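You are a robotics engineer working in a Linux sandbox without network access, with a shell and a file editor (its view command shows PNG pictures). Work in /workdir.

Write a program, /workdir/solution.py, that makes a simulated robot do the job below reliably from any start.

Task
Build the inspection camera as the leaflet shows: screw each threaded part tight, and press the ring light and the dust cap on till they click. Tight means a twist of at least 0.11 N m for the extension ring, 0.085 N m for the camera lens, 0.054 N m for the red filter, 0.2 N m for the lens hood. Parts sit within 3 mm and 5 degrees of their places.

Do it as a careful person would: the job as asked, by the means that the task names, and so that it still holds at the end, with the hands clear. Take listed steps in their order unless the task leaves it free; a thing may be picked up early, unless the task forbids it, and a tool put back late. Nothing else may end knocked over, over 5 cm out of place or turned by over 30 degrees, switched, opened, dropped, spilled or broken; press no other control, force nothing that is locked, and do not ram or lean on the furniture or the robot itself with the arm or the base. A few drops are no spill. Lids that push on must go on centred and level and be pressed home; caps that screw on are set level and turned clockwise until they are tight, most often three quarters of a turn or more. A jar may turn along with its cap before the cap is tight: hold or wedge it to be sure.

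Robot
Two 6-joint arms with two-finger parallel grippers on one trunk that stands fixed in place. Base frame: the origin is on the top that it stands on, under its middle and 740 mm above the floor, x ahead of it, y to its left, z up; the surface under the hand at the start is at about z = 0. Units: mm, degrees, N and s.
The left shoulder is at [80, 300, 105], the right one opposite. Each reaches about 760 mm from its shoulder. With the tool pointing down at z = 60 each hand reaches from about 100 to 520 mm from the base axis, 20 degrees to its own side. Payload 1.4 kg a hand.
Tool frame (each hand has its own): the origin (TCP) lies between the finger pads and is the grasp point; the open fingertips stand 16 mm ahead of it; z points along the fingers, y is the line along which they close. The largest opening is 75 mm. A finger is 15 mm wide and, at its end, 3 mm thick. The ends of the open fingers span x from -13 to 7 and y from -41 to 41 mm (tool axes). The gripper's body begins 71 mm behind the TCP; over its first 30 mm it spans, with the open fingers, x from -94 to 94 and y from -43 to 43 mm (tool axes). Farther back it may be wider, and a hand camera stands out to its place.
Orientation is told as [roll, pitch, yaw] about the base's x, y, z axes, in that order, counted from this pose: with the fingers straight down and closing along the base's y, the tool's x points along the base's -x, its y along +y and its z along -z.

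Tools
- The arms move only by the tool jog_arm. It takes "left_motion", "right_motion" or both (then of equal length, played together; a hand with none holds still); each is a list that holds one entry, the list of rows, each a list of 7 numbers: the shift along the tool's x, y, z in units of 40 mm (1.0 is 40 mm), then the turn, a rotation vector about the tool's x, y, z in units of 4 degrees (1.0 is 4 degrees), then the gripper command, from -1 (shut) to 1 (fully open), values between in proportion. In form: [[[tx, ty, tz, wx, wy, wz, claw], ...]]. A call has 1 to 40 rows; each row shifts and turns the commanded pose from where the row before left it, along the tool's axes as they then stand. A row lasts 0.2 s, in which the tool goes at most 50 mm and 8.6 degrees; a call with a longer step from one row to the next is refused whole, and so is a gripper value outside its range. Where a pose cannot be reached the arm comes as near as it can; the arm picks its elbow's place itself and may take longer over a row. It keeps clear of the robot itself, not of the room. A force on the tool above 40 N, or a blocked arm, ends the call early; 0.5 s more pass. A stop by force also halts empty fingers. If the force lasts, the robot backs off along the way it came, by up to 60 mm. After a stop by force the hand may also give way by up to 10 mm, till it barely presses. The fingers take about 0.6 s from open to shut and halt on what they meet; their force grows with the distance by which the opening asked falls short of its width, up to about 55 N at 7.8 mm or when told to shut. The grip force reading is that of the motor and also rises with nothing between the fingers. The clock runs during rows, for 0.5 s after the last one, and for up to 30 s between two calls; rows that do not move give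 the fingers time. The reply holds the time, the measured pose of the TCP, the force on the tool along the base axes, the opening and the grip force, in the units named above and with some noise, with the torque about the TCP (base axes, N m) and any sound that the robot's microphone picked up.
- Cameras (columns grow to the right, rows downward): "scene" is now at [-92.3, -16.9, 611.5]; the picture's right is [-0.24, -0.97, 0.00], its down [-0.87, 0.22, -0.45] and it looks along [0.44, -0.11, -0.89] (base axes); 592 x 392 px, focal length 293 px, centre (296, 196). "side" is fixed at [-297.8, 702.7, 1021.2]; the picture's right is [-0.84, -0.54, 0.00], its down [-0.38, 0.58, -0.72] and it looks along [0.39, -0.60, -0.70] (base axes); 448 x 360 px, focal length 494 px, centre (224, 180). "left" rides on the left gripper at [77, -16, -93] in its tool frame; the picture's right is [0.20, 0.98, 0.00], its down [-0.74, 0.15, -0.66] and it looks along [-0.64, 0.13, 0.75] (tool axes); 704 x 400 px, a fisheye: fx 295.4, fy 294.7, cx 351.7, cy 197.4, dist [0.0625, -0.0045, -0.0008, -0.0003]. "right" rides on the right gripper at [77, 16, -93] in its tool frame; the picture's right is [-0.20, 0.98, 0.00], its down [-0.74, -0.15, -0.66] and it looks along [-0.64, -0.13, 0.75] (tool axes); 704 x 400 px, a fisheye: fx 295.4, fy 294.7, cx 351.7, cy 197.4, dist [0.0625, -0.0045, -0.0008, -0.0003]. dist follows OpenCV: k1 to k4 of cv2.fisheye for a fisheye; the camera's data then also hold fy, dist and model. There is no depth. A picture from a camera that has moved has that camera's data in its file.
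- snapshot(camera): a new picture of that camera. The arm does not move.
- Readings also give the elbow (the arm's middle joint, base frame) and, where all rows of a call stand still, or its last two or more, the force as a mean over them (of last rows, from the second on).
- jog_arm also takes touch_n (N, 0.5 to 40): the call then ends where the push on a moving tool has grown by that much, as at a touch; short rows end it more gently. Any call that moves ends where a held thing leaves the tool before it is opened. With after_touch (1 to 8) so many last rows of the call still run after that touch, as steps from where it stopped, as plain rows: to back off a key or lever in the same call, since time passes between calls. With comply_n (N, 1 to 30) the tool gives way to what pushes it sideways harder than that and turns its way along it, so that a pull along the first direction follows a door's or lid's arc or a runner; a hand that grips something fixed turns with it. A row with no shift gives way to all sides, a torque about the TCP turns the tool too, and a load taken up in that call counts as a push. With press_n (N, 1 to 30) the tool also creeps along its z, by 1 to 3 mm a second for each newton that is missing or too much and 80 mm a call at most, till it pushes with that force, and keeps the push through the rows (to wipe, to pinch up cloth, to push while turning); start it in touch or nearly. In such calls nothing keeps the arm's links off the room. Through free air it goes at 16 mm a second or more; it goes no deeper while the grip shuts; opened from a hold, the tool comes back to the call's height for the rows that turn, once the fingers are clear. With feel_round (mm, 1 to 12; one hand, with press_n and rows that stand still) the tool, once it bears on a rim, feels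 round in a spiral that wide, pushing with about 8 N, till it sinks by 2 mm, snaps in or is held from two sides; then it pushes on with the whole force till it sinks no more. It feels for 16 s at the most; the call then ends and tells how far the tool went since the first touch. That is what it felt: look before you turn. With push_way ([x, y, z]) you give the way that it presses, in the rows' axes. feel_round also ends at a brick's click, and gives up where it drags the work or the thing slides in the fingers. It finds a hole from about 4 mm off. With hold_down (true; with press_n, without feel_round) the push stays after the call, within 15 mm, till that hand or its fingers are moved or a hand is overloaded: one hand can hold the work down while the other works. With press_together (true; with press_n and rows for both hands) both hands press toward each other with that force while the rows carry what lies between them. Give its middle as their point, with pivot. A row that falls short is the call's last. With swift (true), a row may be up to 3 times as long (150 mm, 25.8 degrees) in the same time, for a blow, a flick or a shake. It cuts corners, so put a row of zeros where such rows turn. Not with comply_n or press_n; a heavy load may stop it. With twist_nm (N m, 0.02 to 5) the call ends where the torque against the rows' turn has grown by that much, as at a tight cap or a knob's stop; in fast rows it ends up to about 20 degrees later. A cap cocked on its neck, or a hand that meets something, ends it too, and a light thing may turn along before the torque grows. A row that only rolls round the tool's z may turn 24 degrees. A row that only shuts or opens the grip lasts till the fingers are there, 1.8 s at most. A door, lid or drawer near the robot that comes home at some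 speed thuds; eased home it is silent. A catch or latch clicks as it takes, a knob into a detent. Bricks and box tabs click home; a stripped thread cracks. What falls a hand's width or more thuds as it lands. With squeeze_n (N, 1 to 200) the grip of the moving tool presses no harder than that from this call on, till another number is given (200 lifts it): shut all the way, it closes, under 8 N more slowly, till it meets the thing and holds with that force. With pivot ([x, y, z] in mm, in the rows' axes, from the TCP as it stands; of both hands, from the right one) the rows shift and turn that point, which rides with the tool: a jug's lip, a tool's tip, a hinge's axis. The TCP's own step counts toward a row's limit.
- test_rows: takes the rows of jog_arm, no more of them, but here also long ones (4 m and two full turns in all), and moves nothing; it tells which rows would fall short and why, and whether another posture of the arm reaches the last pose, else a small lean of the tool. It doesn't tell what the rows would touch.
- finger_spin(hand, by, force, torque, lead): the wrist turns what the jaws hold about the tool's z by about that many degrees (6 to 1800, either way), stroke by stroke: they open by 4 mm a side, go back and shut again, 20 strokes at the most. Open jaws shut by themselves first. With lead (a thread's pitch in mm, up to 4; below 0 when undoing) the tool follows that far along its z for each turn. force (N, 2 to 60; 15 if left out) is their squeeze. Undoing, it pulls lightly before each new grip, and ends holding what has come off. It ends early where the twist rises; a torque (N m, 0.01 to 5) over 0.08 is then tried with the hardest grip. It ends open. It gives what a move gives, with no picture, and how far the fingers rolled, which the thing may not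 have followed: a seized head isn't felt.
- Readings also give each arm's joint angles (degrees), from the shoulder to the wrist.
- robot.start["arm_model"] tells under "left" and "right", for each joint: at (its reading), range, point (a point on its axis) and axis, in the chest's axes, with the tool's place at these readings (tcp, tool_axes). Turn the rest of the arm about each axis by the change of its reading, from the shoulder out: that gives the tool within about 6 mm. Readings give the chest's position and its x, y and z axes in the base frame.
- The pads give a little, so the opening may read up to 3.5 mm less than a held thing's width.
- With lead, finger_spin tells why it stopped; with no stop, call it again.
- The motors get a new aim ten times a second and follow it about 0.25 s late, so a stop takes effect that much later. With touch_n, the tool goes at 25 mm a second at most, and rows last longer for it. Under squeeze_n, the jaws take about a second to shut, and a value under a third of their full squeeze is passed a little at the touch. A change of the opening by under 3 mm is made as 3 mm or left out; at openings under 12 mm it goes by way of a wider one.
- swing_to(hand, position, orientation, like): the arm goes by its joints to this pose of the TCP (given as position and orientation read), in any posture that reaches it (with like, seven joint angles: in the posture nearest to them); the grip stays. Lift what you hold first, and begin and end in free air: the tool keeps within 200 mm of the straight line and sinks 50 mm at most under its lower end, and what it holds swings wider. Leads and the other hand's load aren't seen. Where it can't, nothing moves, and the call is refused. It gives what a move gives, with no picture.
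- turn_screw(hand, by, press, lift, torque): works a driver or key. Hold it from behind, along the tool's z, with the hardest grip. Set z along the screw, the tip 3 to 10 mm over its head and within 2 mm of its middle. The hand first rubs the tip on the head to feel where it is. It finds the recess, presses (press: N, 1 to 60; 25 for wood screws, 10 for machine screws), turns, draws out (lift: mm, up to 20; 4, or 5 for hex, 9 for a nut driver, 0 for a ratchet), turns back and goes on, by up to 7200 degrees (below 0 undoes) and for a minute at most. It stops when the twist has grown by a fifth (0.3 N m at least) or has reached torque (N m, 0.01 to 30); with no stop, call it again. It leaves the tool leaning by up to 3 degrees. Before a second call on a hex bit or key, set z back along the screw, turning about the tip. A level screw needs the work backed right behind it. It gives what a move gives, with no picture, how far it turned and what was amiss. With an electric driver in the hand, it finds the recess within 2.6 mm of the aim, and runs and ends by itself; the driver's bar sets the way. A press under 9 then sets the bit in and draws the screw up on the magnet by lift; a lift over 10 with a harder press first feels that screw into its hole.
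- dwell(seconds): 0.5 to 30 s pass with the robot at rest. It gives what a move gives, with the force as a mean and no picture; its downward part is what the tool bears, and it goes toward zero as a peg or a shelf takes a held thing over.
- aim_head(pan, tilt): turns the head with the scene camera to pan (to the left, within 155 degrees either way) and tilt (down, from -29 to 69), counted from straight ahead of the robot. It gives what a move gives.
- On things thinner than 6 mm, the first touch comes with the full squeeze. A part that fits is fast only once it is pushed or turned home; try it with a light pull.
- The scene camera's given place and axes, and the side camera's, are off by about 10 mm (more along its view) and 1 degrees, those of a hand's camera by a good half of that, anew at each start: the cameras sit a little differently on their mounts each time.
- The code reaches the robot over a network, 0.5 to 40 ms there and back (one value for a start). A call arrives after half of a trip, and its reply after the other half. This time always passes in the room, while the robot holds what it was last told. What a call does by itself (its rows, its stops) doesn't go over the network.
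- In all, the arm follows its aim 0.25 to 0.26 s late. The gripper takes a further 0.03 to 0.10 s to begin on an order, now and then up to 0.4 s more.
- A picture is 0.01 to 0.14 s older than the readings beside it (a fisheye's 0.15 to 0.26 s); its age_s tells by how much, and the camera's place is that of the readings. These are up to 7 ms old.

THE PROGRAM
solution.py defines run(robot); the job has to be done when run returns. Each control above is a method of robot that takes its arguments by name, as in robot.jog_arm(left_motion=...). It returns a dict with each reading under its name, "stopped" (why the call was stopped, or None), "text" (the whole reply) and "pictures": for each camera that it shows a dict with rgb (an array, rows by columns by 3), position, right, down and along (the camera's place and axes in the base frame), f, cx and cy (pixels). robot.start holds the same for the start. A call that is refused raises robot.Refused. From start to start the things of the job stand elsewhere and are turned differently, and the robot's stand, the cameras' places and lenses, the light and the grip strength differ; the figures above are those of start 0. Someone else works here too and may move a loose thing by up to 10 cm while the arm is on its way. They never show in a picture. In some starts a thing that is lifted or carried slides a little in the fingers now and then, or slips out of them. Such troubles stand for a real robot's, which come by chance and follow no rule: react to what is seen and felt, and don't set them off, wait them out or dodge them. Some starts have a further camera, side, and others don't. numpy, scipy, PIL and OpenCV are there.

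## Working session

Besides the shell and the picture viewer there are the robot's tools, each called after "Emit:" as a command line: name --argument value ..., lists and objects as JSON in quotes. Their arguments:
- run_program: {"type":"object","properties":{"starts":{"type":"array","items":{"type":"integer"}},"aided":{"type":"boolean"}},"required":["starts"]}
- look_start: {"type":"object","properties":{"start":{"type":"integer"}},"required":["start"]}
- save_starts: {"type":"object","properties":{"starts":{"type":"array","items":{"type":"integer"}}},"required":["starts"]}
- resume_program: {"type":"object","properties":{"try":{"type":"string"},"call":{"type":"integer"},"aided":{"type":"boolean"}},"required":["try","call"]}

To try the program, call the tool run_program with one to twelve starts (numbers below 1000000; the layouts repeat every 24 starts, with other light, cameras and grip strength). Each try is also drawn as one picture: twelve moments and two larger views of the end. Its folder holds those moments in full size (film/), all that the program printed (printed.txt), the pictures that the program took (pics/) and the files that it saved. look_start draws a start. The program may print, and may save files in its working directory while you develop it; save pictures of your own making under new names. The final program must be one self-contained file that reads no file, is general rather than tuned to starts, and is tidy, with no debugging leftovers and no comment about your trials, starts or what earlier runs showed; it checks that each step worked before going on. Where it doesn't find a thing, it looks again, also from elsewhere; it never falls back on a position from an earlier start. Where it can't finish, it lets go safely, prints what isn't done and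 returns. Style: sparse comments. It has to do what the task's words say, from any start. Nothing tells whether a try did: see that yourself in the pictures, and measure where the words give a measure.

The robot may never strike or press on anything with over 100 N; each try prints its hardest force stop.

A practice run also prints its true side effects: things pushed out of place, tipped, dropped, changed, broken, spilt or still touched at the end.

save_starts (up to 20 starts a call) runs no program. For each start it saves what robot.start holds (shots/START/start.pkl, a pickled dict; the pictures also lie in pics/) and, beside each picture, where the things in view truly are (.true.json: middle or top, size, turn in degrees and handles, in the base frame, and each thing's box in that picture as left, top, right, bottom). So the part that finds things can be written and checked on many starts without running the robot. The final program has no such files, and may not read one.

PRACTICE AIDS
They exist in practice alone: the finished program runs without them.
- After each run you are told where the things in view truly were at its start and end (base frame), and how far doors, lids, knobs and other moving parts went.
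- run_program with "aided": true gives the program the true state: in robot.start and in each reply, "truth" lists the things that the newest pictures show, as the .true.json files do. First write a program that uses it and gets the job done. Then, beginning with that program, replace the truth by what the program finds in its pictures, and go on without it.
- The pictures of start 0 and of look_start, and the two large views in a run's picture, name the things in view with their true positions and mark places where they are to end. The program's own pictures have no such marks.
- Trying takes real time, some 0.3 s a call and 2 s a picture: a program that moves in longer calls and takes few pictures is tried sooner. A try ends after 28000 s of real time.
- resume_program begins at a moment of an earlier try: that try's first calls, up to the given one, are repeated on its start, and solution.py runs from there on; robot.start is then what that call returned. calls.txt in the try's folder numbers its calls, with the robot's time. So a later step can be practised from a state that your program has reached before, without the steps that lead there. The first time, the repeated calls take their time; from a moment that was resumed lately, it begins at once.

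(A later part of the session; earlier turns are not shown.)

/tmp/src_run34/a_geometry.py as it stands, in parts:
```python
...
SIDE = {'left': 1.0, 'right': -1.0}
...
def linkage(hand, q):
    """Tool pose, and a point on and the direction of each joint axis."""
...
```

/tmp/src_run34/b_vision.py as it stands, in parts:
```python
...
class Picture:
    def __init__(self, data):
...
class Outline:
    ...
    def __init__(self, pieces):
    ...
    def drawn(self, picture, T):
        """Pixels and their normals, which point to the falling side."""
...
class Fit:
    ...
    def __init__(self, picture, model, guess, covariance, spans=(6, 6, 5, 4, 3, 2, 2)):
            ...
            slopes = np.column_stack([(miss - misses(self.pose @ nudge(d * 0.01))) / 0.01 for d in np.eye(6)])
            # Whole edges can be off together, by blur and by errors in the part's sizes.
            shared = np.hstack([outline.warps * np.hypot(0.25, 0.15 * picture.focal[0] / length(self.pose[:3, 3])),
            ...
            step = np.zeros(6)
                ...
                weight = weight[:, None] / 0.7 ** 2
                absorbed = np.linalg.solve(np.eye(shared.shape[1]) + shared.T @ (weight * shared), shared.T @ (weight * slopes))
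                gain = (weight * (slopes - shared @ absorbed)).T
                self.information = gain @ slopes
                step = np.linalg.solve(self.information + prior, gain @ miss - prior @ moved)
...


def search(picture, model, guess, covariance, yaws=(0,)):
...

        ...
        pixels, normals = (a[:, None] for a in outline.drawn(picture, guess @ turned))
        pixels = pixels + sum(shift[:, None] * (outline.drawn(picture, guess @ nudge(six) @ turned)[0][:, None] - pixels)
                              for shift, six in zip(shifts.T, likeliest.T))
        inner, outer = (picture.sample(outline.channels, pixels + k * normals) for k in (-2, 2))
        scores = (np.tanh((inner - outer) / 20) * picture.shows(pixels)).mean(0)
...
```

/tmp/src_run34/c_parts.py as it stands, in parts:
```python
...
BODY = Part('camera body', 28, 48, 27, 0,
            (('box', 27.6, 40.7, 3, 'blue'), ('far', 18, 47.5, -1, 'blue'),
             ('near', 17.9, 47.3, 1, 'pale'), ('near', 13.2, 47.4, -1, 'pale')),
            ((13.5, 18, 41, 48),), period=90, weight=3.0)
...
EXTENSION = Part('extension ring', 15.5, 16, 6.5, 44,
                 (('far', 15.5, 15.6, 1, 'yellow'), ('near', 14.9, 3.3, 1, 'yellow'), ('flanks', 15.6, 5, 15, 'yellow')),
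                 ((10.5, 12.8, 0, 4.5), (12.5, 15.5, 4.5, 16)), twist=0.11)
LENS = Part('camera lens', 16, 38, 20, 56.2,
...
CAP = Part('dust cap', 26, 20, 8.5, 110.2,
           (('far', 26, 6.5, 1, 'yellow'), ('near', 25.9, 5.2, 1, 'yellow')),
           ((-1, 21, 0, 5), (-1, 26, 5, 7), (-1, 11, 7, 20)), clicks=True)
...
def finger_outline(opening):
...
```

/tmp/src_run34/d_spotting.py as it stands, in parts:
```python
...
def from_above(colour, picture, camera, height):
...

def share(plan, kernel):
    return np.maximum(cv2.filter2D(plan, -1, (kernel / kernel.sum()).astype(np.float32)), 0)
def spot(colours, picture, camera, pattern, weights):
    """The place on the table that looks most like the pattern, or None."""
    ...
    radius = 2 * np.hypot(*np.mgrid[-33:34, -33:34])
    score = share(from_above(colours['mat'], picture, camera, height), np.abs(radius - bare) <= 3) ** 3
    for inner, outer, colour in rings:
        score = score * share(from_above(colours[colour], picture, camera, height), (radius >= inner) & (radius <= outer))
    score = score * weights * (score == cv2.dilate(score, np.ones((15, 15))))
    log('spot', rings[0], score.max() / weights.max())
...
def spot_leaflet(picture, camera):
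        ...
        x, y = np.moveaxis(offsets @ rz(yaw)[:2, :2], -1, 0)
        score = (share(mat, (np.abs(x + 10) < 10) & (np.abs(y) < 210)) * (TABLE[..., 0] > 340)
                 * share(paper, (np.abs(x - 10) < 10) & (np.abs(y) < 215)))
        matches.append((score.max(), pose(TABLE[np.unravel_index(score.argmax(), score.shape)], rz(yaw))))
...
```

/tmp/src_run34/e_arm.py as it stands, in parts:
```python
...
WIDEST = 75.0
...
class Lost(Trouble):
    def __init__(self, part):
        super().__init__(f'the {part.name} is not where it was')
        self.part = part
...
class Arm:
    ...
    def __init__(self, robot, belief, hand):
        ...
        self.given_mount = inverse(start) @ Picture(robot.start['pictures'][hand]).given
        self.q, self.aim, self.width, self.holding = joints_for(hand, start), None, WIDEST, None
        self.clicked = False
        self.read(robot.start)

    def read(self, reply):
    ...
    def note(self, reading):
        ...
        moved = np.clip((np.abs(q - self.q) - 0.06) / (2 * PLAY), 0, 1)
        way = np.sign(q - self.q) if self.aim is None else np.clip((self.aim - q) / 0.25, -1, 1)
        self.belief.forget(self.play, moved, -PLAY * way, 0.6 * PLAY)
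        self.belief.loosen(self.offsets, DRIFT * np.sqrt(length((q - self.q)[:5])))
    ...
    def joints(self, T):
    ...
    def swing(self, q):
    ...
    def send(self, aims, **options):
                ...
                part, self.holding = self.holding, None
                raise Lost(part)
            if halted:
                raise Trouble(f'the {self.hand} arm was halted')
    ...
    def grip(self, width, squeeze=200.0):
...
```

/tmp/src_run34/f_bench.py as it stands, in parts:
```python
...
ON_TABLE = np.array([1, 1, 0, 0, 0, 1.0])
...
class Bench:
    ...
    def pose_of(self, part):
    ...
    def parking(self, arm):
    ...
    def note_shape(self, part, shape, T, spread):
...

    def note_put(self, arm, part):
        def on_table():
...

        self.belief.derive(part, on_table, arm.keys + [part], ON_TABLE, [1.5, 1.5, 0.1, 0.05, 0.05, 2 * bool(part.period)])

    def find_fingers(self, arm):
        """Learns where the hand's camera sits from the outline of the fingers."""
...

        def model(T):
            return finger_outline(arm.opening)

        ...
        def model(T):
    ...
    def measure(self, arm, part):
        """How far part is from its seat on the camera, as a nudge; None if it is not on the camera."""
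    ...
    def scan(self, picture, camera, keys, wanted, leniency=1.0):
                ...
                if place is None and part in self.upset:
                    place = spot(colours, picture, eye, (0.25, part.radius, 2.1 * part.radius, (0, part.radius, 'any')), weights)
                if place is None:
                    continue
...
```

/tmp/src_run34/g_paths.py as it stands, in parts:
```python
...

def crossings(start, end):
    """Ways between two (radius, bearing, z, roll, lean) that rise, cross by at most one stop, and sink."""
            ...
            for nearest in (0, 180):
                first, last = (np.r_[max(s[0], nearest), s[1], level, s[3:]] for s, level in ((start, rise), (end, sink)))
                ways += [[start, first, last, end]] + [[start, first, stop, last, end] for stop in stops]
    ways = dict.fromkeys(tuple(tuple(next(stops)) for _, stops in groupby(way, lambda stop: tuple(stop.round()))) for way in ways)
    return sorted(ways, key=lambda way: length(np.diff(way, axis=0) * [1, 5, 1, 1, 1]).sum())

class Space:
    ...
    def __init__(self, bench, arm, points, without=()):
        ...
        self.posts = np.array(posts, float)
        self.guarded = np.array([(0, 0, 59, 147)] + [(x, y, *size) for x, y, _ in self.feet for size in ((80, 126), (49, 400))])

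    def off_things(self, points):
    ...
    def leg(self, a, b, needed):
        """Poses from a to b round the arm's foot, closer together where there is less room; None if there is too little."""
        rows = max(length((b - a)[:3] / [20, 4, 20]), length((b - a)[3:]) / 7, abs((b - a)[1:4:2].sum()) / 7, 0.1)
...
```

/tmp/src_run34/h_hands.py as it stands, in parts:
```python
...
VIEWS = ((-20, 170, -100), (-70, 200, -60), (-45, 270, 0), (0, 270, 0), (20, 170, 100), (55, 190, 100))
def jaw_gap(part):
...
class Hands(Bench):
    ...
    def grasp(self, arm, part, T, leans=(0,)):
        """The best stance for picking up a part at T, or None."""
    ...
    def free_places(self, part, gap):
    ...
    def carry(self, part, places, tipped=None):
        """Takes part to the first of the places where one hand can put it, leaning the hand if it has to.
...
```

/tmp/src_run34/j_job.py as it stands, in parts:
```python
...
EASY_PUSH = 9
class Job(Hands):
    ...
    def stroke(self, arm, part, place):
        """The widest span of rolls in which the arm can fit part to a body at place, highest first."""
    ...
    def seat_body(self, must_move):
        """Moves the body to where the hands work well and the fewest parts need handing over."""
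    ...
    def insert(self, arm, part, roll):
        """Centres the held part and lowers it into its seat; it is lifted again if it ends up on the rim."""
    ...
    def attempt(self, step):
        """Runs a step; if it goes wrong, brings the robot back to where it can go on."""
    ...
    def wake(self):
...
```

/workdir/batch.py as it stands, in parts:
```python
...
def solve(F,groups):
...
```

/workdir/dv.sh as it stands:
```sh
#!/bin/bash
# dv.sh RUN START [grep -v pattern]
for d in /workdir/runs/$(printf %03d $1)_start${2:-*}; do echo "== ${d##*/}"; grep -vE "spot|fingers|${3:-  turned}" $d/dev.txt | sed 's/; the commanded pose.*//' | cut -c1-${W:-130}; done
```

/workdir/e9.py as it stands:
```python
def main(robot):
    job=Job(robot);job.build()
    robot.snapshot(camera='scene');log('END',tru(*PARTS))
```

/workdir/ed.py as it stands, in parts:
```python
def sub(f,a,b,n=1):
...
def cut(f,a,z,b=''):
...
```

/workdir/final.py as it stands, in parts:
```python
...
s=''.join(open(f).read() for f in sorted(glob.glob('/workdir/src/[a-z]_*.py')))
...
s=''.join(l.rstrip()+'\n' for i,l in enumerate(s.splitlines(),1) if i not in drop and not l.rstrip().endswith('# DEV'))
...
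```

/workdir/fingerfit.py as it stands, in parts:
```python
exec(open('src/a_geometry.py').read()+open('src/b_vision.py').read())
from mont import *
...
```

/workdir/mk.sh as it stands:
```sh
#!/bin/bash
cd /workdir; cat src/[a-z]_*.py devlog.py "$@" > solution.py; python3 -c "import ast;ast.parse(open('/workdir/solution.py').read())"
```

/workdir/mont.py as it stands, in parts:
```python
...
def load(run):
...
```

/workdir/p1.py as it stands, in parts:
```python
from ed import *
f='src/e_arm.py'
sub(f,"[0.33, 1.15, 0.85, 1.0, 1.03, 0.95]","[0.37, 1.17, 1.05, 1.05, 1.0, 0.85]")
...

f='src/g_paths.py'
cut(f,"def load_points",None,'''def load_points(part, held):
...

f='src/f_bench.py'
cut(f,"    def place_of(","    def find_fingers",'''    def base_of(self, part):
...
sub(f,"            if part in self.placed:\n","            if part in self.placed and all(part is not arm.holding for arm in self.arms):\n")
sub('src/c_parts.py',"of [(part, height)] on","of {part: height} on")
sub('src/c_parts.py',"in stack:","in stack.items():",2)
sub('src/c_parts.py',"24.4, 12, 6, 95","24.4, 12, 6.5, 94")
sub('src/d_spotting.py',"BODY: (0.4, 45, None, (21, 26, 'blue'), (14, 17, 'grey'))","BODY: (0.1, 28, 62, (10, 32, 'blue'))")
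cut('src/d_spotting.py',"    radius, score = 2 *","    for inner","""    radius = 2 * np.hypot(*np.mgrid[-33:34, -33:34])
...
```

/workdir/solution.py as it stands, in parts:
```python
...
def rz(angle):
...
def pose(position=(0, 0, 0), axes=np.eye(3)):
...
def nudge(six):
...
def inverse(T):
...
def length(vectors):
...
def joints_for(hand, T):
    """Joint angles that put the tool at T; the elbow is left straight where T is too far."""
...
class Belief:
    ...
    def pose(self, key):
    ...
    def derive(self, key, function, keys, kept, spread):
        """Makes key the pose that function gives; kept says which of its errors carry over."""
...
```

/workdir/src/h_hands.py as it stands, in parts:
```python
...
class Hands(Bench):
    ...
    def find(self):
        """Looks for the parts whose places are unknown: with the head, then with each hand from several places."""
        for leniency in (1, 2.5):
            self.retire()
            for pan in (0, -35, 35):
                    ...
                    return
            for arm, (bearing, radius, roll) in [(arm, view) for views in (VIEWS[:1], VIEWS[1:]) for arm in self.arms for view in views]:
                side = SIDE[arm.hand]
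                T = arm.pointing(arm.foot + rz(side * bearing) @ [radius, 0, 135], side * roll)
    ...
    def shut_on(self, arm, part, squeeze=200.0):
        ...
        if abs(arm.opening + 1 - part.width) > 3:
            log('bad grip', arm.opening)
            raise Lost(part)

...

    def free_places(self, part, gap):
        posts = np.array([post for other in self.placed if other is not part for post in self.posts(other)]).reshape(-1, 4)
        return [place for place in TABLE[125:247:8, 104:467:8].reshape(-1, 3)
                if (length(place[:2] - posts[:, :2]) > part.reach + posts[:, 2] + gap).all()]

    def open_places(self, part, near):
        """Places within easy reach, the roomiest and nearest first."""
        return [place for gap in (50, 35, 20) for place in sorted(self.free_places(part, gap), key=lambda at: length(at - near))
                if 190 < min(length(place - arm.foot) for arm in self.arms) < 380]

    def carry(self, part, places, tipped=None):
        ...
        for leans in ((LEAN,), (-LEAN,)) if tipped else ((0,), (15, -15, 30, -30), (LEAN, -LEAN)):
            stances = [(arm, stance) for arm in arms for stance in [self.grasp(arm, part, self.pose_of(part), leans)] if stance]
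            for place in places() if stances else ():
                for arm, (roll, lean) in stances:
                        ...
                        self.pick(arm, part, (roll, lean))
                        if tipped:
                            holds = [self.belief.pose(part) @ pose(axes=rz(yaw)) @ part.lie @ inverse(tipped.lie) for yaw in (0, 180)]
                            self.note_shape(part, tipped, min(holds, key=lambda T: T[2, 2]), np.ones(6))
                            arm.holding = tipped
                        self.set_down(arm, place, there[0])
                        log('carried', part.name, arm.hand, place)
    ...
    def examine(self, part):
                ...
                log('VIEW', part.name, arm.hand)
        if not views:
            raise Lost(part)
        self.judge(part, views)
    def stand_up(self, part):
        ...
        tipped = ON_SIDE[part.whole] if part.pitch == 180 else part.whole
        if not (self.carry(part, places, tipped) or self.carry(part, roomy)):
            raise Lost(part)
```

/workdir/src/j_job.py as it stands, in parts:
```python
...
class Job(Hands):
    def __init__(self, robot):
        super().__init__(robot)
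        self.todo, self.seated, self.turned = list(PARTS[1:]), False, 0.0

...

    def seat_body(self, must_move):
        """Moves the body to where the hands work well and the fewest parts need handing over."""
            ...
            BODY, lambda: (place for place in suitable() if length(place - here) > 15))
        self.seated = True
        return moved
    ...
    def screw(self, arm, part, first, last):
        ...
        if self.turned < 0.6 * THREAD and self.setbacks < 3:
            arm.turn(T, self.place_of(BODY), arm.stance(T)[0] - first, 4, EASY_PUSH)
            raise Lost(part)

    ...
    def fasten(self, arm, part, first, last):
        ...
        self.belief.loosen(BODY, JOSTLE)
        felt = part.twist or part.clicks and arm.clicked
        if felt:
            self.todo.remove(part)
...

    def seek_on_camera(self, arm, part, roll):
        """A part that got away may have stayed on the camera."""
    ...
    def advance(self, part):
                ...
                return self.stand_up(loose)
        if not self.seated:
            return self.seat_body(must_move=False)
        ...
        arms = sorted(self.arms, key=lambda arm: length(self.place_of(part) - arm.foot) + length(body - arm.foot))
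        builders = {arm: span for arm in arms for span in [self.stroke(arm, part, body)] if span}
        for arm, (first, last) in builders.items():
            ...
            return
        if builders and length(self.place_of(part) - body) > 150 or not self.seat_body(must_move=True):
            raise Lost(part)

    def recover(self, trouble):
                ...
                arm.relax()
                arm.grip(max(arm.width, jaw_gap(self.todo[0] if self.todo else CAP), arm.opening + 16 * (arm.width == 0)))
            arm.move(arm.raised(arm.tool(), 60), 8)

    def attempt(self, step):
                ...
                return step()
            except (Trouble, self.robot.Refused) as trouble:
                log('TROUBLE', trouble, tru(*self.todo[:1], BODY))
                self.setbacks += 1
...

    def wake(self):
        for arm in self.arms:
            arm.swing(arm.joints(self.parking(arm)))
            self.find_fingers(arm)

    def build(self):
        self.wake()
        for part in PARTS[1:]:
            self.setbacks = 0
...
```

```bash
cd /workdir && python3 - <<'E'
from ed import *
B='src/b_vision.py'
sub(B,'''                absorbed = np.linalg.solve(np.eye(shared.shape[1]) + shared.T @ (weight * shared), shared.T @ (weight * slopes))
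''','''                absorbed = np.linalg.solve(np.eye(shared.shape[1]) + shared.T @ (weight * shared),
                                           shared.T @ (weight * slopes))
''')
sub(B,'''        pixels = pixels + sum(shift[:, None] * (outline.drawn(picture, guess @ nudge(six) @ turned)[0][:, None] - pixels)
                              for shift, six in zip(shifts.T, likeliest.T))
''','''        flows = [outline.drawn(picture, guess @ nudge(six) @ turned)[0][:, None] - pixels for six in likeliest.T]
        pixels = pixels + sum(shift[:, None] * flow for shift, flow in zip(shifts.T, flows))
''')
C='src/c_parts.py'
sub(C,'''('near', 14.9, 3.3, 1, 'yellow'), ('flanks', 15.6, 5, 15, 'yellow')),''','''('near', 14.9, 3.3, 1, 'yellow'),
                  ('flanks', 15.6, 5, 15, 'yellow')),''')
S='src/d_spotting.py'
sub(S,'''        score = score * share(from_above(colours[colour], picture, camera, height), (radius >= inner) & (radius <= outer))
''','''        ring = (radius >= inner) & (radius <= outer)
        score = score * coverage(from_above(colours[colour], picture, camera, height), ring)
''')
sub(S,'def share(','def coverage(')
sub(S,'score = share(','score = coverage(')
sub(S,'score = (share(','score = (coverage(')
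sub(S,'* share(paper','* coverage(paper')
A='src/e_arm.py'
sub(A,'''    def __init__(self, part):
        super().__init__(f'the {part.name} is not where it was')''','''    def __init__(self, part, how='is not where it was'):
        super().__init__(f'the {part.name} {how}')''')
sub(A,'''                raise Lost(part)
''','''                raise Lost(part, 'has slipped out of the fingers')
''')
sub(A,'''        self.q, self.aim, self.width, self.holding = joints_for(hand, start), None, WIDEST, None
        self.clicked = False
''','''        self.q = self.aim = joints_for(hand, start)
        self.width, self.holding, self.clicked = WIDEST, None, False
''')
sub(A,'''        way = np.sign(q - self.q) if self.aim is None else np.clip((self.aim - q) / 0.25, -1, 1)
''','''        way = np.clip((self.aim - q) / 0.25, -1, 1)
''')
F='src/f_bench.py'
sub(F,'''        self.belief.derive(part, on_table, arm.keys + [part], ON_TABLE, [1.5, 1.5, 0.1, 0.05, 0.05, 2 * bool(part.period)])
''','''        spread = [1.5, 1.5, 0.1, 0.05, 0.05, 2 * bool(part.period)]
        self.belief.derive(part, on_table, arm.keys + [part], ON_TABLE, spread)
''')
sub(F,'''                    place = spot(colours, picture, eye, (0.25, part.radius, 2.1 * part.radius, (0, part.radius, 'any')), weights)
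''','''                    blob = (0.25, part.radius, 2.1 * part.radius, (0, part.radius, 'any'))
                    place = spot(colours, picture, eye, blob, weights)
''')
sub(F,'''        def model(T):
            return finger_outline(arm.opening)''','''        def model(_):
            return finger_outline(arm.opening)''')
G='src/g_paths.py'
sub(G,'''                first, last = (np.r_[max(s[0], nearest), s[1], level, s[3:]] for s, level in ((start, rise), (end, sink)))
''','''                first, last = (np.r_[max(stop[0], nearest), stop[1], level, stop[3:]]
                               for stop, level in ((start, rise), (end, sink)))
''')
sub(G,'''    ways = dict.fromkeys(tuple(tuple(next(stops)) for _, stops in groupby(way, lambda stop: tuple(stop.round()))) for way in ways)
''','''    ways = dict.fromkeys(map(without_repeats, ways))
''')
sub(G,'''def crossings(''','''def without_repeats(way):
    return tuple(tuple(next(same)) for _, same in groupby(way, lambda stop: tuple(stop.round())))


def crossings(''')
sub(G,'''        self.guarded = np.array([(0, 0, 59, 147)] + [(x, y, *size) for x, y, _ in self.feet for size in ((80, 126), (49, 400))])
''','''        shoulders = [(x, y, *size) for x, y, _ in self.feet for size in ((80, 126), (49, 400))]
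        self.guarded = np.array([(0, 0, 59, 147)] + shoulders)
''')
sub(G,'''"""Poses from a to b round the arm's foot, closer together where there is less room; None if there is too little."""''',
'''"""Poses from a to b round the arm's foot, closer together where there is less room; None if blocked."""''')
H='src/h_hands.py'
sub(H,'''        for leniency in (1, 2.5):
''','''        tour = [(arm, view) for views in (VIEWS[:1], VIEWS[1:]) for arm in self.arms for view in views]
        for leniency in (1, 2.5):
''')
sub(H,''' in [(arm, view) for views in (VIEWS[:1], VIEWS[1:]) for arm in self.arms for view in views]:
''',''' in tour:
''')
sub(H,'''    def free_places(self, part, gap):
        posts = np.array([post for other in self.placed if other is not part for post in self.posts(other)]).reshape(-1, 4)
''','''    def free_places(self, part, spacing):
        posts = np.reshape([post for other in self.placed if other is not part for post in self.posts(other)], (-1, 4))
''')
sub(H,'posts[:, 2] + gap).all()','posts[:, 2] + spacing).all()')
sub(H,'''        return [place for gap in (50, 35, 20) for place in sorted(self.free_places(part, gap), key=lambda at: length(at - near))
''','''        return [place for spacing in (50, 35, 20)
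                for place in sorted(self.free_places(part, spacing), key=lambda at: length(at - near))
''')
sub(H,'''            stances = [(arm, stance) for arm in arms for stance in [self.grasp(arm, part, self.pose_of(part), leans)] if stance]
''','''            stances = [(arm, stance) for arm in arms if (stance := self.grasp(arm, part, self.pose_of(part), leans))]
''')
sub(H,'''                        if tipped:
                            holds = [self.belief.pose(part) @ pose(axes=rz(yaw)) @ part.lie @ inverse(tipped.lie) for yaw in (0, 180)]
                            self.note_shape(part, tipped, min(holds, key=lambda T: T[2, 2]), np.ones(6))
                            arm.holding = tipped
''','''                        if tipped:
                            self.note_tip(arm, tipped)
''')
sub(F,'''    def note_put(''','''    def note_tip(self, arm, tipped):
        part, arm.holding = arm.holding, tipped
        holds = [self.belief.pose(part) @ pose(axes=rz(yaw)) @ part.lie @ inverse(tipped.lie) for yaw in (0, 180)]
        self.note_shape(part, tipped, min(holds, key=lambda T: T[2, 2]), np.ones(6))

    def note_put(''')
sub(H,'''            log('bad grip', arm.opening)
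            raise Lost(part)''','''            log('bad grip', arm.opening)
            raise Lost(part, 'is not squarely between the fingers')''')
sub(H,'''        if not views:
            raise Lost(part)''','''        if not views:
            raise Lost(part, 'cannot be looked at')''')
sub(H,'''self.carry(part, roomy)):
            raise Lost(part)''','''self.carry(part, roomy)):
            raise Lost(part, 'cannot be stood up')''')
J='src/j_job.py'
sub(J,'''4, EASY_PUSH)
            raise Lost(part)''','''4, EASY_PUSH)
            raise Lost(part, 'has jammed on its thread')''')
cut(J,'''        felt = part.twist or part.clicks and arm.clicked
''','''    def seek_on_camera''','''        self.confirm(arm, part, felt=part.twist or part.clicks and arm.clicked)

    def confirm(self, arm, part, felt):
        """Looks whether the part sits in its place; one that was felt or heard to go home needs less proof."""
        off, seated = self.measure(arm, part), felt
        log('MOUNTED', tru(part, BODY))
        if off is not None and not (felt and self.setbacks > 2):
            seated = length(off[:2]) < 2.5 and off[2] < (3 if felt else 2.5 - part.clicks) and length(off[3:5]) < 5
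        if not seated:
            raise Lost(part, 'does not sit in its place')
        self.todo.remove(part)

''')
sub(J,'''builders = {arm: span for arm in arms for span in [self.stroke(arm, part, body)] if span}''','''builders = {arm: span for arm in arms if (span := self.stroke(arm, part, body))}''')
sub(J,'''seat_body(must_move=True):
            raise Lost(part)''','''seat_body(must_move=True):
            raise Lost(part, 'cannot be reached')''')
sub(J,'''                arm.grip(max(arm.width, jaw_gap(self.todo[0] if self.todo else CAP), arm.opening + 16 * (arm.width == 0)))
''','''                part = self.todo[0] if self.todo else CAP
                arm.grip(max(arm.width, jaw_gap(part), arm.opening + 16 * (arm.width == 0)))
''')
sub(J,'''            except (Trouble, self.robot.Refused) as trouble:
''','''            except (Trouble, self.robot.Refused, np.linalg.LinAlgError, cv2.error) as trouble:
                print(f'Setback: {trouble}')
''')
sub(J,'''    def wake(self):
        for arm in self.arms:
            arm.swing(arm.joints(self.parking(arm)))
            self.find_fingers(arm)

    def build(self):
        self.wake()
''','''    def wake(self, arm):
        arm.swing(arm.joints(self.parking(arm)))
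        self.find_fingers(arm)

    def build(self):
        for arm in self.arms:
            self.attempt(partial(self.wake, arm))
''')
sub(J,'self.todo, self.seated, self.turned','self.todo, self.sited, self.turned')
sub(J,'self.seated = True','self.sited = True')
sub(J,'if not self.seated:','if not self.sited:')
sub(J,'seat_body','site_body',0)
E
python3 final.py; python3 --version; awk 'length>120{print FNR": "$0}' solution.py
```

```text
lines 1813 longest 120 over 120: 0
unused ['_', '__post_init__', 'run']
undefined set()
Python 3.13.15
```

```bash
cd /workdir && ./mk.sh e9.py
```

```text
(no output)
```

Emit:
run_program --starts '[109,110,111,112,113,114,115,116,117,118,119,120]' --aided true

```text
start 109: the program ran to its end; ended at 1166 s after 621 calls; force stops 0; side effects: none; picture: runs/035_start109/film.png
truly, at the start (base frame, mm): camera body middle [312.0, -97.0, 24.0], turned 94.0 degrees; diffuser ring middle [240.0, -293.0, 6.0], turned 172.0 degrees; extension ring middle [303.0, 69.0, 8.0], turned 18.0 degrees; camera lens middle [169.0, -43.0, 19.0], turned 122.0 degrees; red filter middle [343.0, 165.0, 6.0], turned 20.0 degrees; ring light middle [306.0, -185.0, 29.0], turned 129.0 degrees; lens hood middle [113.0, -161.0, 11.0], turned -88.0 degrees; dust cap middle [219.0, 104.0, 10.0], turned 6.0 degrees; leaflet middle [533.0, -14.0, 133.0], turned -94.0 degrees
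truly, at the end (base frame, mm): camera body middle [212.0, 30.0, 24.0], turned -90.0 degrees; diffuser ring middle [207.0, 30.0, 100.0], turned 157.0 degrees; extension ring middle [207.0, 30.0, 52.0], turned 110.0 degrees; camera lens middle [207.0, 30.0, 75.0], turned 38.0 degrees; red filter middle [207.0, 30.0, 97.0], turned 158.0 degrees; ring light middle [207.0, 30.0, 71.0], turned 106.0 degrees; lens hood middle [207.0, 30.0, 104.0], turned 36.0 degrees; dust cap middle [207.0, 30.0, 120.0], turned -41.0 degrees
Setback: the extension ring is not where it was
The camera is built.

start 110: the program ran to its end; ended at 1112 s after 605 calls; force stops 0; side effects: none; picture: runs/035_start110/film.png
truly, at the start (base frame, mm): camera body middle [206.0, -177.0, 24.0], turned 173.0 degrees; diffuser ring middle [246.0, -297.0, 6.0], turned -103.0 degrees; extension ring middle [281.0, -24.0, 8.0], turned 68.0 degrees; camera lens middle [256.0, -89.0, 19.0], turned -145.0 degrees; red filter middle [126.0, 143.0, 6.0], turned -66.0 degrees; ring light middle [115.0, -150.0, 29.0], turned -151.0 degrees; lens hood middle [353.0, -95.0, 11.0], turned -169.0 degrees; dust cap middle [219.0, 53.0, 10.0], turned -161.0 degrees; leaflet middle [546.0, -91.0, 133.0], turned -81.0 degrees
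truly, at the end (base frame, mm): camera body middle [212.0, -166.0, 24.0], turned -15.0 degrees; diffuser ring middle [211.0, -171.0, 100.0], turned -166.0 degrees; extension ring middle [211.0, -171.0, 52.0], turned -93.0 degrees; camera lens middle [211.0, -171.0, 75.0], turned 40.0 degrees; red filter middle [211.0, -171.0, 97.0], turned -40.0 degrees; ring light middle [211.0, -171.0, 71.0], turned 107.0 degrees; lens hood middle [211.0, -171.0, 104.0], turned 93.0 degrees; dust cap middle [211.0, -170.0, 120.0], turned 103.0 degrees
Setback: the camera body is not where it was
The camera is built.

start 111: the program ran to its end; ended at 1045 s after 556 calls; force stops 0; side effects: none; picture: runs/035_start111/film.png
truly, at the start (base frame, mm): camera body middle [278.0, 6.0, 24.0], turned 174.0 degrees; diffuser ring middle [268.0, -90.0, 6.0], turned 20.0 degrees; extension ring middle [383.0, 103.0, 8.0], turned 139.0 degrees; camera lens middle [312.0, 89.0, 19.0], turned 163.0 degrees; red filter middle [238.0, 112.0, 6.0], turned 123.0 degrees; ring light middle [411.0, -43.0, 29.0], turned -139.0 degrees; lens hood middle [115.0, 62.0, 11.0], turned -96.0 degrees; dust cap middle [190.0, 217.0, 10.0], turned -61.0 degrees; leaflet middle [576.0, 58.0, 133.0], turned -88.0 degrees
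truly, at the end (base frame, mm): camera body middle [209.0, 10.0, 24.0], turned 114.0 degrees; diffuser ring middle [214.0, 12.0, 100.0], turned 30.0 degrees; extension ring middle [213.0, 12.0, 52.0], turned 4.0 degrees; camera lens middle [213.0, 12.0, 75.0], turned 52.0 degrees; red filter middle [213.0, 12.0, 97.0], turned 72.0 degrees; ring light middle [213.0, 12.0, 71.0], turned 178.0 degrees; lens hood middle [214.0, 12.0, 104.0], turned -8.0 degrees; dust cap middle [214.0, 12.0, 120.0], turned -162.0 degrees
The camera is built.

start 112: the program ran to its end; ended at 1110 s after 601 calls; force stops 0; side effects: none; picture: runs/035_start112/film.png
truly, at the start (base frame, mm): camera body middle [251.0, 66.0, 24.0], turned -126.0 degrees; diffuser ring middle [291.0, -253.0, 6.0], turned 94.0 degrees; extension ring middle [154.0, 198.0, 8.0], turned 148.0 degrees; camera lens middle [299.0, -105.0, 19.0], turned 66.0 degrees; red filter middle [349.0, -9.0, 6.0], turned 45.0 degrees; ring light middle [158.0, -182.0, 29.0], turned -166.0 degrees; lens hood middle [60.0, -84.0, 11.0], turned 172.0 degrees; dust cap middle [269.0, 262.0, 10.0], turned 58.0 degrees; leaflet middle [531.0, -122.0, 133.0], turned -92.0 degrees
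truly, at the end (base frame, mm): camera body middle [195.0, 8.0, 24.0], turned -143.0 degrees; diffuser ring middle [193.0, 12.0, 100.0], turned 84.0 degrees; extension ring middle [193.0, 11.0, 52.0], turned 74.0 degrees; camera lens middle [193.0, 11.0, 75.0], turned 21.0 degrees; red filter middle [193.0, 11.0, 97.0], turned 35.0 degrees; ring light middle [193.0, 11.0, 71.0], turned -24.0 degrees; lens hood middle [193.0, 11.0, 104.0], turned -45.0 degrees; dust cap middle [193.0, 11.0, 120.0], turned -9.0 degrees; leaflet middle [531.0, -122.0, 133.0], turned -92.0 degrees
Setback: the right arm was halted
The camera is built.

start 113: the program ran to its end; ended at 1052 s after 576 calls; force stops 0; side effects: none; picture: runs/035_start113/film.png
truly, at the start (base frame, mm): camera body middle [283.0, -20.0, 24.0], turned 150.0 degrees; diffuser ring middle [208.0, -261.0, 6.0], turned -109.0 degrees; extension ring middle [128.0, -67.0, 8.0], turned -32.0 degrees; camera lens middle [172.0, -134.0, 19.0], turned -33.0 degrees; red filter middle [362.0, -116.0, 6.0], turned 115.0 degrees; ring light middle [293.0, -204.0, 29.0], turned -49.0 degrees; lens hood middle [326.0, -310.0, 11.0], turned 102.0 degrees; dust cap middle [159.0, 0.0, 10.0], turned 176.0 degrees; leaflet middle [563.0, -65.0, 133.0], turned -92.0 degrees
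truly, at the end (base frame, mm): camera body middle [259.0, -15.0, 24.0], turned 18.0 degrees; diffuser ring middle [260.0, -19.0, 100.0], turned 173.0 degrees; extension ring middle [260.0, -19.0, 52.0], turned -106.0 degrees; camera lens middle [260.0, -19.0, 75.0], turned -143.0 degrees; red filter middle [260.0, -19.0, 97.0], turned 66.0 degrees; ring light middle [260.0, -19.0, 71.0], turned -115.0 degrees; lens hood middle [260.0, -19.0, 104.0], turned 77.0 degrees; dust cap middle [260.0, -19.0, 120.0], turned 159.0 degrees
Setback: the camera body is not where it was
The camera is built.

start 114: the program ran to its end; ended at 1170 s after 628 calls; force stops 0; side effects: none; picture: runs/035_start114/film.png
truly, at the start (base frame, mm): camera body middle [128.0, -118.0, 24.0], turned 160.0 degrees; diffuser ring middle [177.0, 70.0, 6.0], turned 105.0 degrees; extension ring middle [219.0, -82.0, 8.0], turned 85.0 degrees; camera lens middle [274.0, 303.0, 19.0], turned -44.0 degrees; red filter middle [245.0, 73.0, 6.0], turned 111.0 degrees; ring light middle [51.0, 131.0, 29.0], turned 71.0 degrees; lens hood middle [322.0, 64.0, 11.0], turned 62.0 degrees; dust cap middle [394.0, 343.0, 10.0], turned -71.0 degrees; leaflet middle [516.0, 36.0, 133.0], turned -87.0 degrees
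truly, at the end (base frame, mm): camera body middle [189.0, -27.0, 24.0], turned 39.0 degrees; diffuser ring middle [191.0, -31.0, 100.0], turned 40.0 degrees; extension ring middle [191.0, -30.0, 52.0], turned 150.0 degrees; camera lens middle [191.0, -30.0, 75.0], turned 146.0 degrees; red filter middle [191.0, -30.0, 97.0], turned 91.0 degrees; ring light middle [191.0, -30.0, 71.0], turned -133.0 degrees; lens hood middle [191.0, -30.0, 104.0], turned 5.0 degrees; dust cap middle [191.0, -30.0, 120.0], turned -170.0 degrees
Setback: something has been moved
The camera is built.

start 115: the program ran to its end; ended at 1107 s after 605 calls; force stops 0; side effects: none; picture: runs/035_start115/film.png
truly, at the start (base frame, mm): camera body middle [281.0, 163.0, 24.0], turned 79.0 degrees; diffuser ring middle [321.0, -91.0, 6.0], turned -105.0 degrees; extension ring middle [116.0, -184.0, 8.0], turned 144.0 degrees; camera lens middle [186.0, 187.0, 19.0], turned -63.0 degrees; red filter middle [372.0, -22.0, 6.0], turned 5.0 degrees; ring light middle [153.0, 10.0, 29.0], turned 162.0 degrees; lens hood middle [286.0, 2.0, 11.0], turned 63.0 degrees; dust cap middle [377.0, 116.0, 10.0], turned 137.0 degrees; leaflet middle [587.0, -84.0, 133.0], turned -90.0 degrees
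truly, at the end (base frame, mm): camera body middle [302.0, 179.0, 24.0], turned -46.0 degrees; diffuser ring middle [298.0, 176.0, 100.0], turned -154.0 degrees; extension ring middle [298.0, 176.0, 52.0], turned -120.0 degrees; camera lens middle [298.0, 176.0, 75.0], turned -160.0 degrees; red filter middle [298.0, 176.0, 97.0], turned -32.0 degrees; ring light middle [298.0, 176.0, 71.0], turned -178.0 degrees; lens hood middle [298.0, 176.0, 104.0], turned 57.0 degrees; dust cap middle [298.0, 176.0, 120.0], turned 67.0 degrees
The camera is built.

start 116: the program ran to its end; ended at 1129 s after 632 calls; force stops 0; side effects: none; picture: runs/035_start116/film.png
truly, at the start (base frame, mm): camera body middle [295.0, -55.0, 24.0], turned 94.0 degrees; diffuser ring middle [181.0, -323.0, 6.0], turned 16.0 degrees; extension ring middle [376.0, -100.0, 8.0], turned 173.0 degrees; camera lens middle [147.0, 164.0, 19.0], turned -153.0 degrees; red filter middle [408.0, 63.0, 6.0], turned 29.0 degrees; ring light middle [294.0, 123.0, 29.0], turned -52.0 degrees; lens hood middle [170.0, -59.0, 11.0], turned 163.0 degrees; dust cap middle [185.0, 281.0, 10.0], turned -67.0 degrees; leaflet middle [564.0, -124.0, 133.0], turned -89.0 degrees
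truly, at the end (base frame, mm): camera body middle [225.0, 6.0, 24.0], turned 73.0 degrees; diffuser ring middle [230.0, 5.0, 100.0], turned 172.0 degrees; extension ring middle [229.0, 5.0, 52.0], turned 116.0 degrees; camera lens middle [229.0, 5.0, 75.0], turned 133.0 degrees; red filter middle [229.0, 5.0, 97.0], turned -122.0 degrees; ring light middle [229.0, 5.0, 71.0], turned -144.0 degrees; lens hood middle [229.0, 5.0, 104.0], turned -169.0 degrees; dust cap middle [229.0, 5.0, 120.0], turned -155.0 degrees
The camera is built.

start 117: the program ran to its end; ended at 1124 s after 614 calls; force stops 0; side effects: none; picture: runs/035_start117/film.png
truly, at the start (base frame, mm): camera body middle [232.0, -71.0, 24.0], turned 64.0 degrees; diffuser ring middle [287.0, 79.0, 6.0], turned -124.0 degrees; extension ring middle [348.0, 9.0, 8.0], turned 17.0 degrees; camera lens middle [309.0, 227.0, 19.0], turned -20.0 degrees; red filter middle [400.0, 296.0, 6.0], turned -168.0 degrees; ring light middle [362.0, -85.0, 29.0], turned 25.0 degrees; lens hood middle [82.0, 93.0, 11.0], turned -149.0 degrees; dust cap middle [189.0, 89.0, 10.0], turned -19.0 degrees; leaflet middle [555.0, 153.0, 133.0], turned -96.0 degrees
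truly, at the end (base frame, mm): camera body middle [219.0, -31.0, 24.0], turned -77.0 degrees; diffuser ring middle [215.0, -31.0, 100.0], turned 114.0 degrees; extension ring middle [215.0, -32.0, 52.0], turned -118.0 degrees; camera lens middle [215.0, -32.0, 75.0], turned 171.0 degrees; red filter middle [215.0, -32.0, 97.0], turned 45.0 degrees; ring light middle [215.0, -32.0, 71.0], turned -27.0 degrees; lens hood middle [215.0, -32.0, 104.0], turned -167.0 degrees; dust cap middle [215.0, -32.0, 120.0], turned -96.0 degrees; leaflet middle [555.0, 153.0, 133.0], turned -96.0 degrees
The camera is built.

start 118: the program ran to its end; ended at 1164 s after 619 calls; force stops 0; side effects: none; picture: runs/035_start118/film.png
truly, at the start (base frame, mm): camera body middle [280.0, 201.0, 24.0], turned -19.0 degrees; diffuser ring middle [351.0, -313.0, 6.0], turned 173.0 degrees; extension ring middle [294.0, 29.0, 8.0], turned -114.0 degrees; camera lens middle [408.0, -116.0, 19.0], turned -143.0 degrees; red filter middle [237.0, -14.0, 6.0], turned -74.0 degrees; ring light middle [313.0, -127.0, 29.0], turned -162.0 degrees; lens hood middle [234.0, -245.0, 11.0], turned 146.0 degrees; dust cap middle [379.0, 83.0, 10.0], turned -155.0 degrees; leaflet middle [568.0, -133.0, 133.0], turned -86.0 degrees
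truly, at the end (base frame, mm): camera body middle [146.0, 45.0, 24.0], turned 126.0 degrees; diffuser ring middle [149.0, 48.0, 100.0], turned -175.0 degrees; extension ring middle [149.0, 47.0, 52.0], turned 69.0 degrees; camera lens middle [149.0, 47.0, 75.0], turned -165.0 degrees; red filter middle [149.0, 47.0, 97.0], turned -109.0 degrees; ring light middle [149.0, 47.0, 71.0], turned 158.0 degrees; lens hood middle [149.0, 47.0, 104.0], turned 177.0 degrees; dust cap middle [149.0, 47.0, 120.0], turned 97.0 degrees; leaflet middle [568.0, -133.0, 133.0], turned -86.0 degrees
The camera is built.

start 119: the program ran to its end; ended at 1117 s after 591 calls; force stops 0; side effects: none; picture: runs/035_start119/film.png
truly, at the start (base frame, mm): camera body middle [393.0, -154.0, 24.0], turned -112.0 degrees; diffuser ring middle [253.0, 99.0, 6.0], turned 121.0 degrees; extension ring middle [256.0, 189.0, 8.0], turned 145.0 degrees; camera lens middle [90.0, 12.0, 19.0], turned -170.0 degrees; red filter middle [280.0, -8.0, 6.0], turned -89.0 degrees; ring light middle [292.0, -234.0, 29.0], turned -49.0 degrees; lens hood middle [208.0, -135.0, 11.0], turned -141.0 degrees; dust cap middle [328.0, 199.0, 10.0], turned 171.0 degrees; leaflet middle [591.0, 44.0, 133.0], turned -90.0 degrees
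truly, at the end (base frame, mm): camera body middle [191.0, -33.0, 24.0], turned -172.0 degrees; diffuser ring middle [191.0, -29.0, 100.0], turned 23.0 degrees; extension ring middle [191.0, -29.0, 52.0], turned -54.0 degrees; camera lens middle [191.0, -29.0, 75.0], turned 176.0 degrees; red filter middle [191.0, -29.0, 97.0], turned -55.0 degrees; ring light middle [191.0, -29.0, 71.0], turned -66.0 degrees; lens hood middle [191.0, -29.0, 104.0], turned -167.0 degrees; dust cap middle [191.0, -29.0, 120.0], turned 51.0 degrees
Setback: the diffuser ring is not where it was
The camera is built.

start 120: the program ran to its end; ended at 1077 s after 574 calls; force stops 0; side effects: none; picture: runs/035_start120/film.png
truly, at the start (base frame, mm): camera body middle [89.0, -106.0, 24.0], turned 114.0 degrees; diffuser ring middle [378.0, -255.0, 6.0], turned 76.0 degrees; extension ring middle [168.0, 156.0, 8.0], turned 165.0 degrees; camera lens middle [395.0, -145.0, 19.0], turned 46.0 degrees; red filter middle [291.0, 92.0, 6.0], turned -101.0 degrees; ring light middle [376.0, -381.0, 29.0], turned 28.0 degrees; lens hood middle [325.0, -163.0, 11.0], turned -89.0 degrees; dust cap middle [263.0, 14.0, 10.0], turned -123.0 degrees; leaflet middle [571.0, -112.0, 133.0], turned -89.0 degrees
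truly, at the end (base frame, mm): camera body middle [194.0, -13.0, 24.0], turned -51.0 degrees; diffuser ring middle [191.0, -16.0, 100.0], turned 71.0 degrees; extension ring middle [191.0, -16.0, 52.0], turned 19.0 degrees; camera lens middle [191.0, -16.0, 75.0], turned 59.0 degrees; red filter middle [191.0, -16.0, 97.0], turned 159.0 degrees; ring light middle [191.0, -16.0, 71.0], turned 65.0 degrees; lens hood middle [191.0, -16.0, 104.0], turned -79.0 degrees; dust cap middle [191.0, -16.0, 120.0], turned -151.0 degrees
Setback: the camera body is not where it was
The camera is built.
```

```bash
cd /workdir && cp -r src /tmp/src_run35 && W=220 ./sm.sh 35; W=200 ./dv.sh 35 112 '  turned' | grep -B5 -A6 halted
```

```text
== 035_start109 tight: 1060 1037 1048 1079  meas: 0.83 0.97 1.00 0.93 0.89 1.00 1.00  unsettled 2 short 0 carried cambo dusca 
c62 TROUBLE the extension ring is not where it was ring 347,13,0 y23 t0 | body 224,4,0 y162 t0
== 035_start110 tight: 1037 1061 1061 1079 1079  meas: 0.83 0.98 1.00 0.97 0.97 1.00 1.00  unsettled 3 short 0 carried 
c543 TROUBLE the camera body is not where it was hood 211,-167,93 y147 t0 | body 211,-168,0 y35 t0
== 035_start111 tight: 1036 1037 1059 1078  meas: 0.93 1.00 1.00 1.00 0.99 1.00 1.00  unsettled 0 short 0 carried cambo 
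== 035_start112 tight: 1037 1060 1036 1078  meas: 0.82 0.95 1.00 0.99 1.00 1.00 1.00  unsettled 1 short 0 carried cambo dusca 
c422   ! jog_arm  {'the right forearm leant on something, up to 13 N': ''}
c423   ! jog_arm  {'the right forearm leant on something, up to 12 N': ''}
c424   ! jog_arm  {'the right forearm leant on something, up to 14 N': ''}
c425   ! jog_arm  {'the right forearm leant on something, up to 13 N': ''}
c426   ! jog_arm  {'the right forearm leant on something, up to 12 N': ''}
c427   ! jog_arm  {'the right forearm leant on something, up to 13 N': ''}
c428   ! jog_arm  {'the right forearm leant on something, up to 16 N': ''}
c429   ! jog_arm  {'the right forearm leant on something, up to 16 N': ''}
c430   ! jog_arm  {'the right forearm leant on something, up to 12 N': ''}
c432   ! jog_arm  {'the right forearm leant on something, up to 13 N': ''}
c434   ! jog_arm  {'the right forearm leant on something, up to 11 N': ''}
c435   ! jog_arm  {'right hand out of reach, approached as far as the arm can': "row 1 (row 1: the arm would meet the robot's body; short by 9.0 mm and 1.0 degrees)", 'the right forearm leant on something, up to 10 N': '
c436   ! swing_to  {'the right forearm leant on something, up to 10 N': ''}
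c436 TROUBLE the right arm was halted hood 60,-84,0 y172 t0 | body 193,9,0 y-131 t0
c437   ! jog_arm  {'the right forearm leant on something, up to 6 N': ''}
== 035_start113 tight: 1037 1061 1037 1079 1079  meas: 0.90 0.90 1.00 0.99 0.95 1.00 1.00  unsettled 1 short 0 carried cambo 
c504 TROUBLE the camera body is not where it was hood 262,-18,93 y120 t0 | body 263,-18,0 y59 t0
== 035_start114 tight: 1061 1060 1061 1079  meas: 0.80 0.95 1.00 0.96 0.98 1.00 1.00  unsettled 1 short 0 carried cambo rinli dusca 
c259 GONE hood 322,64,0 y62 t0
c259 TROUBLE something has been moved filter 245,73,0 y111 t0 | body 181,-28,0 y100 t0
== 035_start115 tight: 1036 1048 1037 1080  meas: 0.83 0.99 0.98 0.93 0.96 0.99 1.00  unsettled 1 short 0 carried extri 
== 035_start116 tight: 1037 1061 1108 1151  meas: 0.97 0.99 1.00 0.99 1.00 0.99 1.00  unsettled 2 short 14 carried cambo dusca 
== 035_start117 tight: 1061 1060 1061 1104  meas: 0.87 0.99 1.00 0.99 0.96 1.00 1.00  unsettled 3 short 0 carried cambo 
== 035_start118 tight: 1034 1061 1037 1077  meas: 0.85 0.92 1.00 0.97 1.00 0.99 1.00  unsettled 1 short 0 carried cambo rinli 
== 035_start119 tight: 1048 1061 1061 1103  meas: 0.95 0.98 1.00 0.99 0.98 1.00 1.00  unsettled 1 short 2 carried cambo 
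c397 TROUBLE the diffuser ring is not where it was ring 180,106,0 y120 t0 | body 189,-26,0 y-139 t0
== 035_start120 tight: 1037 1037 1083 1079  meas: 0.87 0.90 0.86 0.95 1.00 1.00 1.00  unsettled 0 short 0 carried cambo 
c43 TROUBLE the camera body is not where it was ring 168,156,0 y165 t0 | body 10,-154,0 y115 t0
c430 unsettled [-1.71 -1.12 -2.08]
c432   ! jog_arm  {'the right forearm leant on something, up to 13 N': ''}
c434   ! jog_arm  {'the right forearm leant on something, up to 11 N': ''}
c435   ! jog_arm  {'right hand out of reach, approached as far as the arm can': "row 1 (row 1: the arm would meet the robot's body; short by 9.0 mm and 1.0 degrees)", 'the right forearm leant on somet
c436   ! swing_to  {'the right forearm leant on something, up to 10 N': ''}
c436 TROUBLE the right arm was halted hood 60,-84,0 y172 t0 | body 193,9,0 y-131 t0
c437   ! jog_arm  {'the right forearm leant on something, up to 6 N': ''}
c440 tested 19 7 
c441 tested 19 0 
c450 picked lens hood right -84.00 0.00 57.40
c453 tested 16 0 
c466 over [0.2 0.1 109.9] r108 F1 T -0.02 true 1,0,110 t1 y113 | 193,9 y-131
```

```bash
cd /workdir && export OMP_NUM_THREADS=1 && W=200 ./dv.sh 35 112 '  turned' | awk '{n=substr($1,2)+0; if (n>412 && n<423) print}'; python3 cl.py 35.112 417 450 right "lens hood" | cut -c1-120 | awk 'NR<8 || NR>19'; cat > /tmp/q.py <<'E'
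import sys;sys.path.insert(0,'/workdir')
from mont import *
exec(open('/workdir/src/a_geometry.py').read())
d=load('35.112')
for c in (420,422,426,429,437,449):
    r=d['log'][c-1]['r']
    if 'right_joint angles' not in r: continue
    q=np.delete(r['right_joint angles'],2)
    T,P,A=linkage('right',q);m=P[4]+80*SIDE['right']*A[4]
    pole=lambda p:np.hypot(p[0]+.22*(p[2]-50),p[1])-26
    print(c,q,'j4',P[3].round(),'wrist',P[4].round(),'motor',m.round(),'pole: motor %.0f j4 %.0f'%(pole(m),pole(P[3])))
E
python3 /tmp/q.py; ls runs/035_start112/film; sed -n '422p;437p' runs/035_start112/calls.txt
```

```text
c416 measured diffuser ring 1.00 [-0.46 -0.52 0.64 0.27 -0.06 0.00]
c416 MOUNTED ring 192,9,94 y99 t1 | body 193,9,0 y-131 t0
c417 tested 19 7 
c418 tested 16 0 
c422   ! jog_arm  {'the right forearm leant on something, up to 13 N': ''}
417 test 26 ([60.0, -84.0, 11.0], 0)
418 test 16 ([60.0, -84.0, 11.0], 0)
419 jog_ 19 [73.3, -100.0, 89.5] [98, -16, 126, 71, 90, -93] 74.9 ([60.0, -84.0, 11.0], 0)
420 swin  [73.6, -100.1, 89.3] [98, -16, 126, 71, 90, -93] 74.9 ([60.0, -84.0, 11.0], 0)
421 snap  hood 0.95
422 jog_ 7 [71.7, -93.7, 49.3] [99, -14, 134, 60, 90, -93] 74.9 ([60.0, -84.0, 11.0], 0)
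423 jog_ 5 [71.9, -93.3, 49.4] [99, -14, 134, 60, 90, -93] 74.9 ([60.0, -84.0, 11.0], 0)
436 swin  [73.3, -96.8, 29.4] [98, -13, 138, 54, 90, -93] 74.9 ([60.0, -84.0, 11.0], 0)
437 jog_ 2 [73.5, -96.7, 29.4] [98, -13, 138, 54, 90, -93] 74.9 ([60.0, -84.0, 11.0], 0)
438 jog_ 2 [73.5, -96.7, 29.4] [98, -13, 138, 54, 90, -93] 74.9 ([60.0, -84.0, 11.0], 0)
439 jog_ 11 [74.0, -94.7, 90.4] [98, -17, 127, 69, 90, -93] 74.9 ([60.0, -84.0, 11.0], 0)
440 test 26 ([60.0, -84.0, 11.0], 0)
441 test 19 ([60.0, -84.0, 11.0], 0)
442 jog_ 40 [63.4, -93.9, 88.2] [76, -11, 123, 70, 89, 76] 74.9 ([60.0, -84.0, 11.0], 0)
443 swin  [63.4, -94.1, 88.4] [76, -11, 123, 70, 89, 76] 74.9 ([60.0, -84.0, 11.0], 0)
444 snap  hood 0.97
445 jog_ 7 [63.8, -92.9, 43.5] [76, -8, 131, 59, 89, 76] 74.9 ([60.0, -84.0, 11.0], 0)
446 snap  hood 0.90
447 jog_ 7 [63.9, -93.8, 24.6] [76, -6, 135, 54, 89, 76] 74.9 ([60.0, -84.0, 11.0], 0)
448 snap  hood 0.85
449 jog_ 5 [65.2, -92.3, 24.5] [76, -7, 135, 54, 89, 76] 74.9 ([60.0, -84.0, 11.0], 0)
450 jog_ 2 [65.3, -92.3, 24.5] [76, -7, 135, 54, 89, 76] 57.4 ([60.0, -85.0, 11.0], 0)
420 [ 98.4 -15.5 126.   71.1  89.6 -93.2] j4 [  31. -102.  330.] wrist [  31. -104.  256.] motor [ 19. -25. 254.] pole: motor 43 j4 112
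422 [ 98.8 -13.5 133.8  59.7  89.7 -92.6] j4 [  29. -102.  290.] wrist [  29. -102.  216.] motor [ 17. -23. 216.] pole: motor 32 j4 105
426 [ 98.8 -13.5 133.8  59.6  89.7 -93.2] j4 [  29. -102.  290.] wrist [  29. -102.  216.] motor [ 17. -23. 216.] pole: motor 32 j4 105
429 [ 98.7 -13.3 134.7  59.5  89.7 -92.9] j4 [  30. -103.  285.] wrist [  30. -104.  211.] motor [ 18. -25. 210.] pole: motor 33 j4 105
437 [ 98.3 -13.  138.2  54.5  89.6 -92.9] j4 [  32. -107.  270.] wrist [  32. -106.  196.] motor [ 20. -27. 196.] pole: motor 33 j4 107
449 [ 75.9  -6.6 134.6  53.6  89.1  76.3] j4 [114. -87. 264.] wrist [113. -89. 190.] motor [132. -11. 187.] pole: motor 137 j4 157
00_0s.png
01_32s.png
02_81s.png
03_120s.png
04_185s.png
05_258s.png
06_418s.png
07_580s.png
08_718s.png
09_841s.png
10_1037s.png
11_1110s.png
422 780.1 s jog_arm
437 798.6 s jog_arm
```

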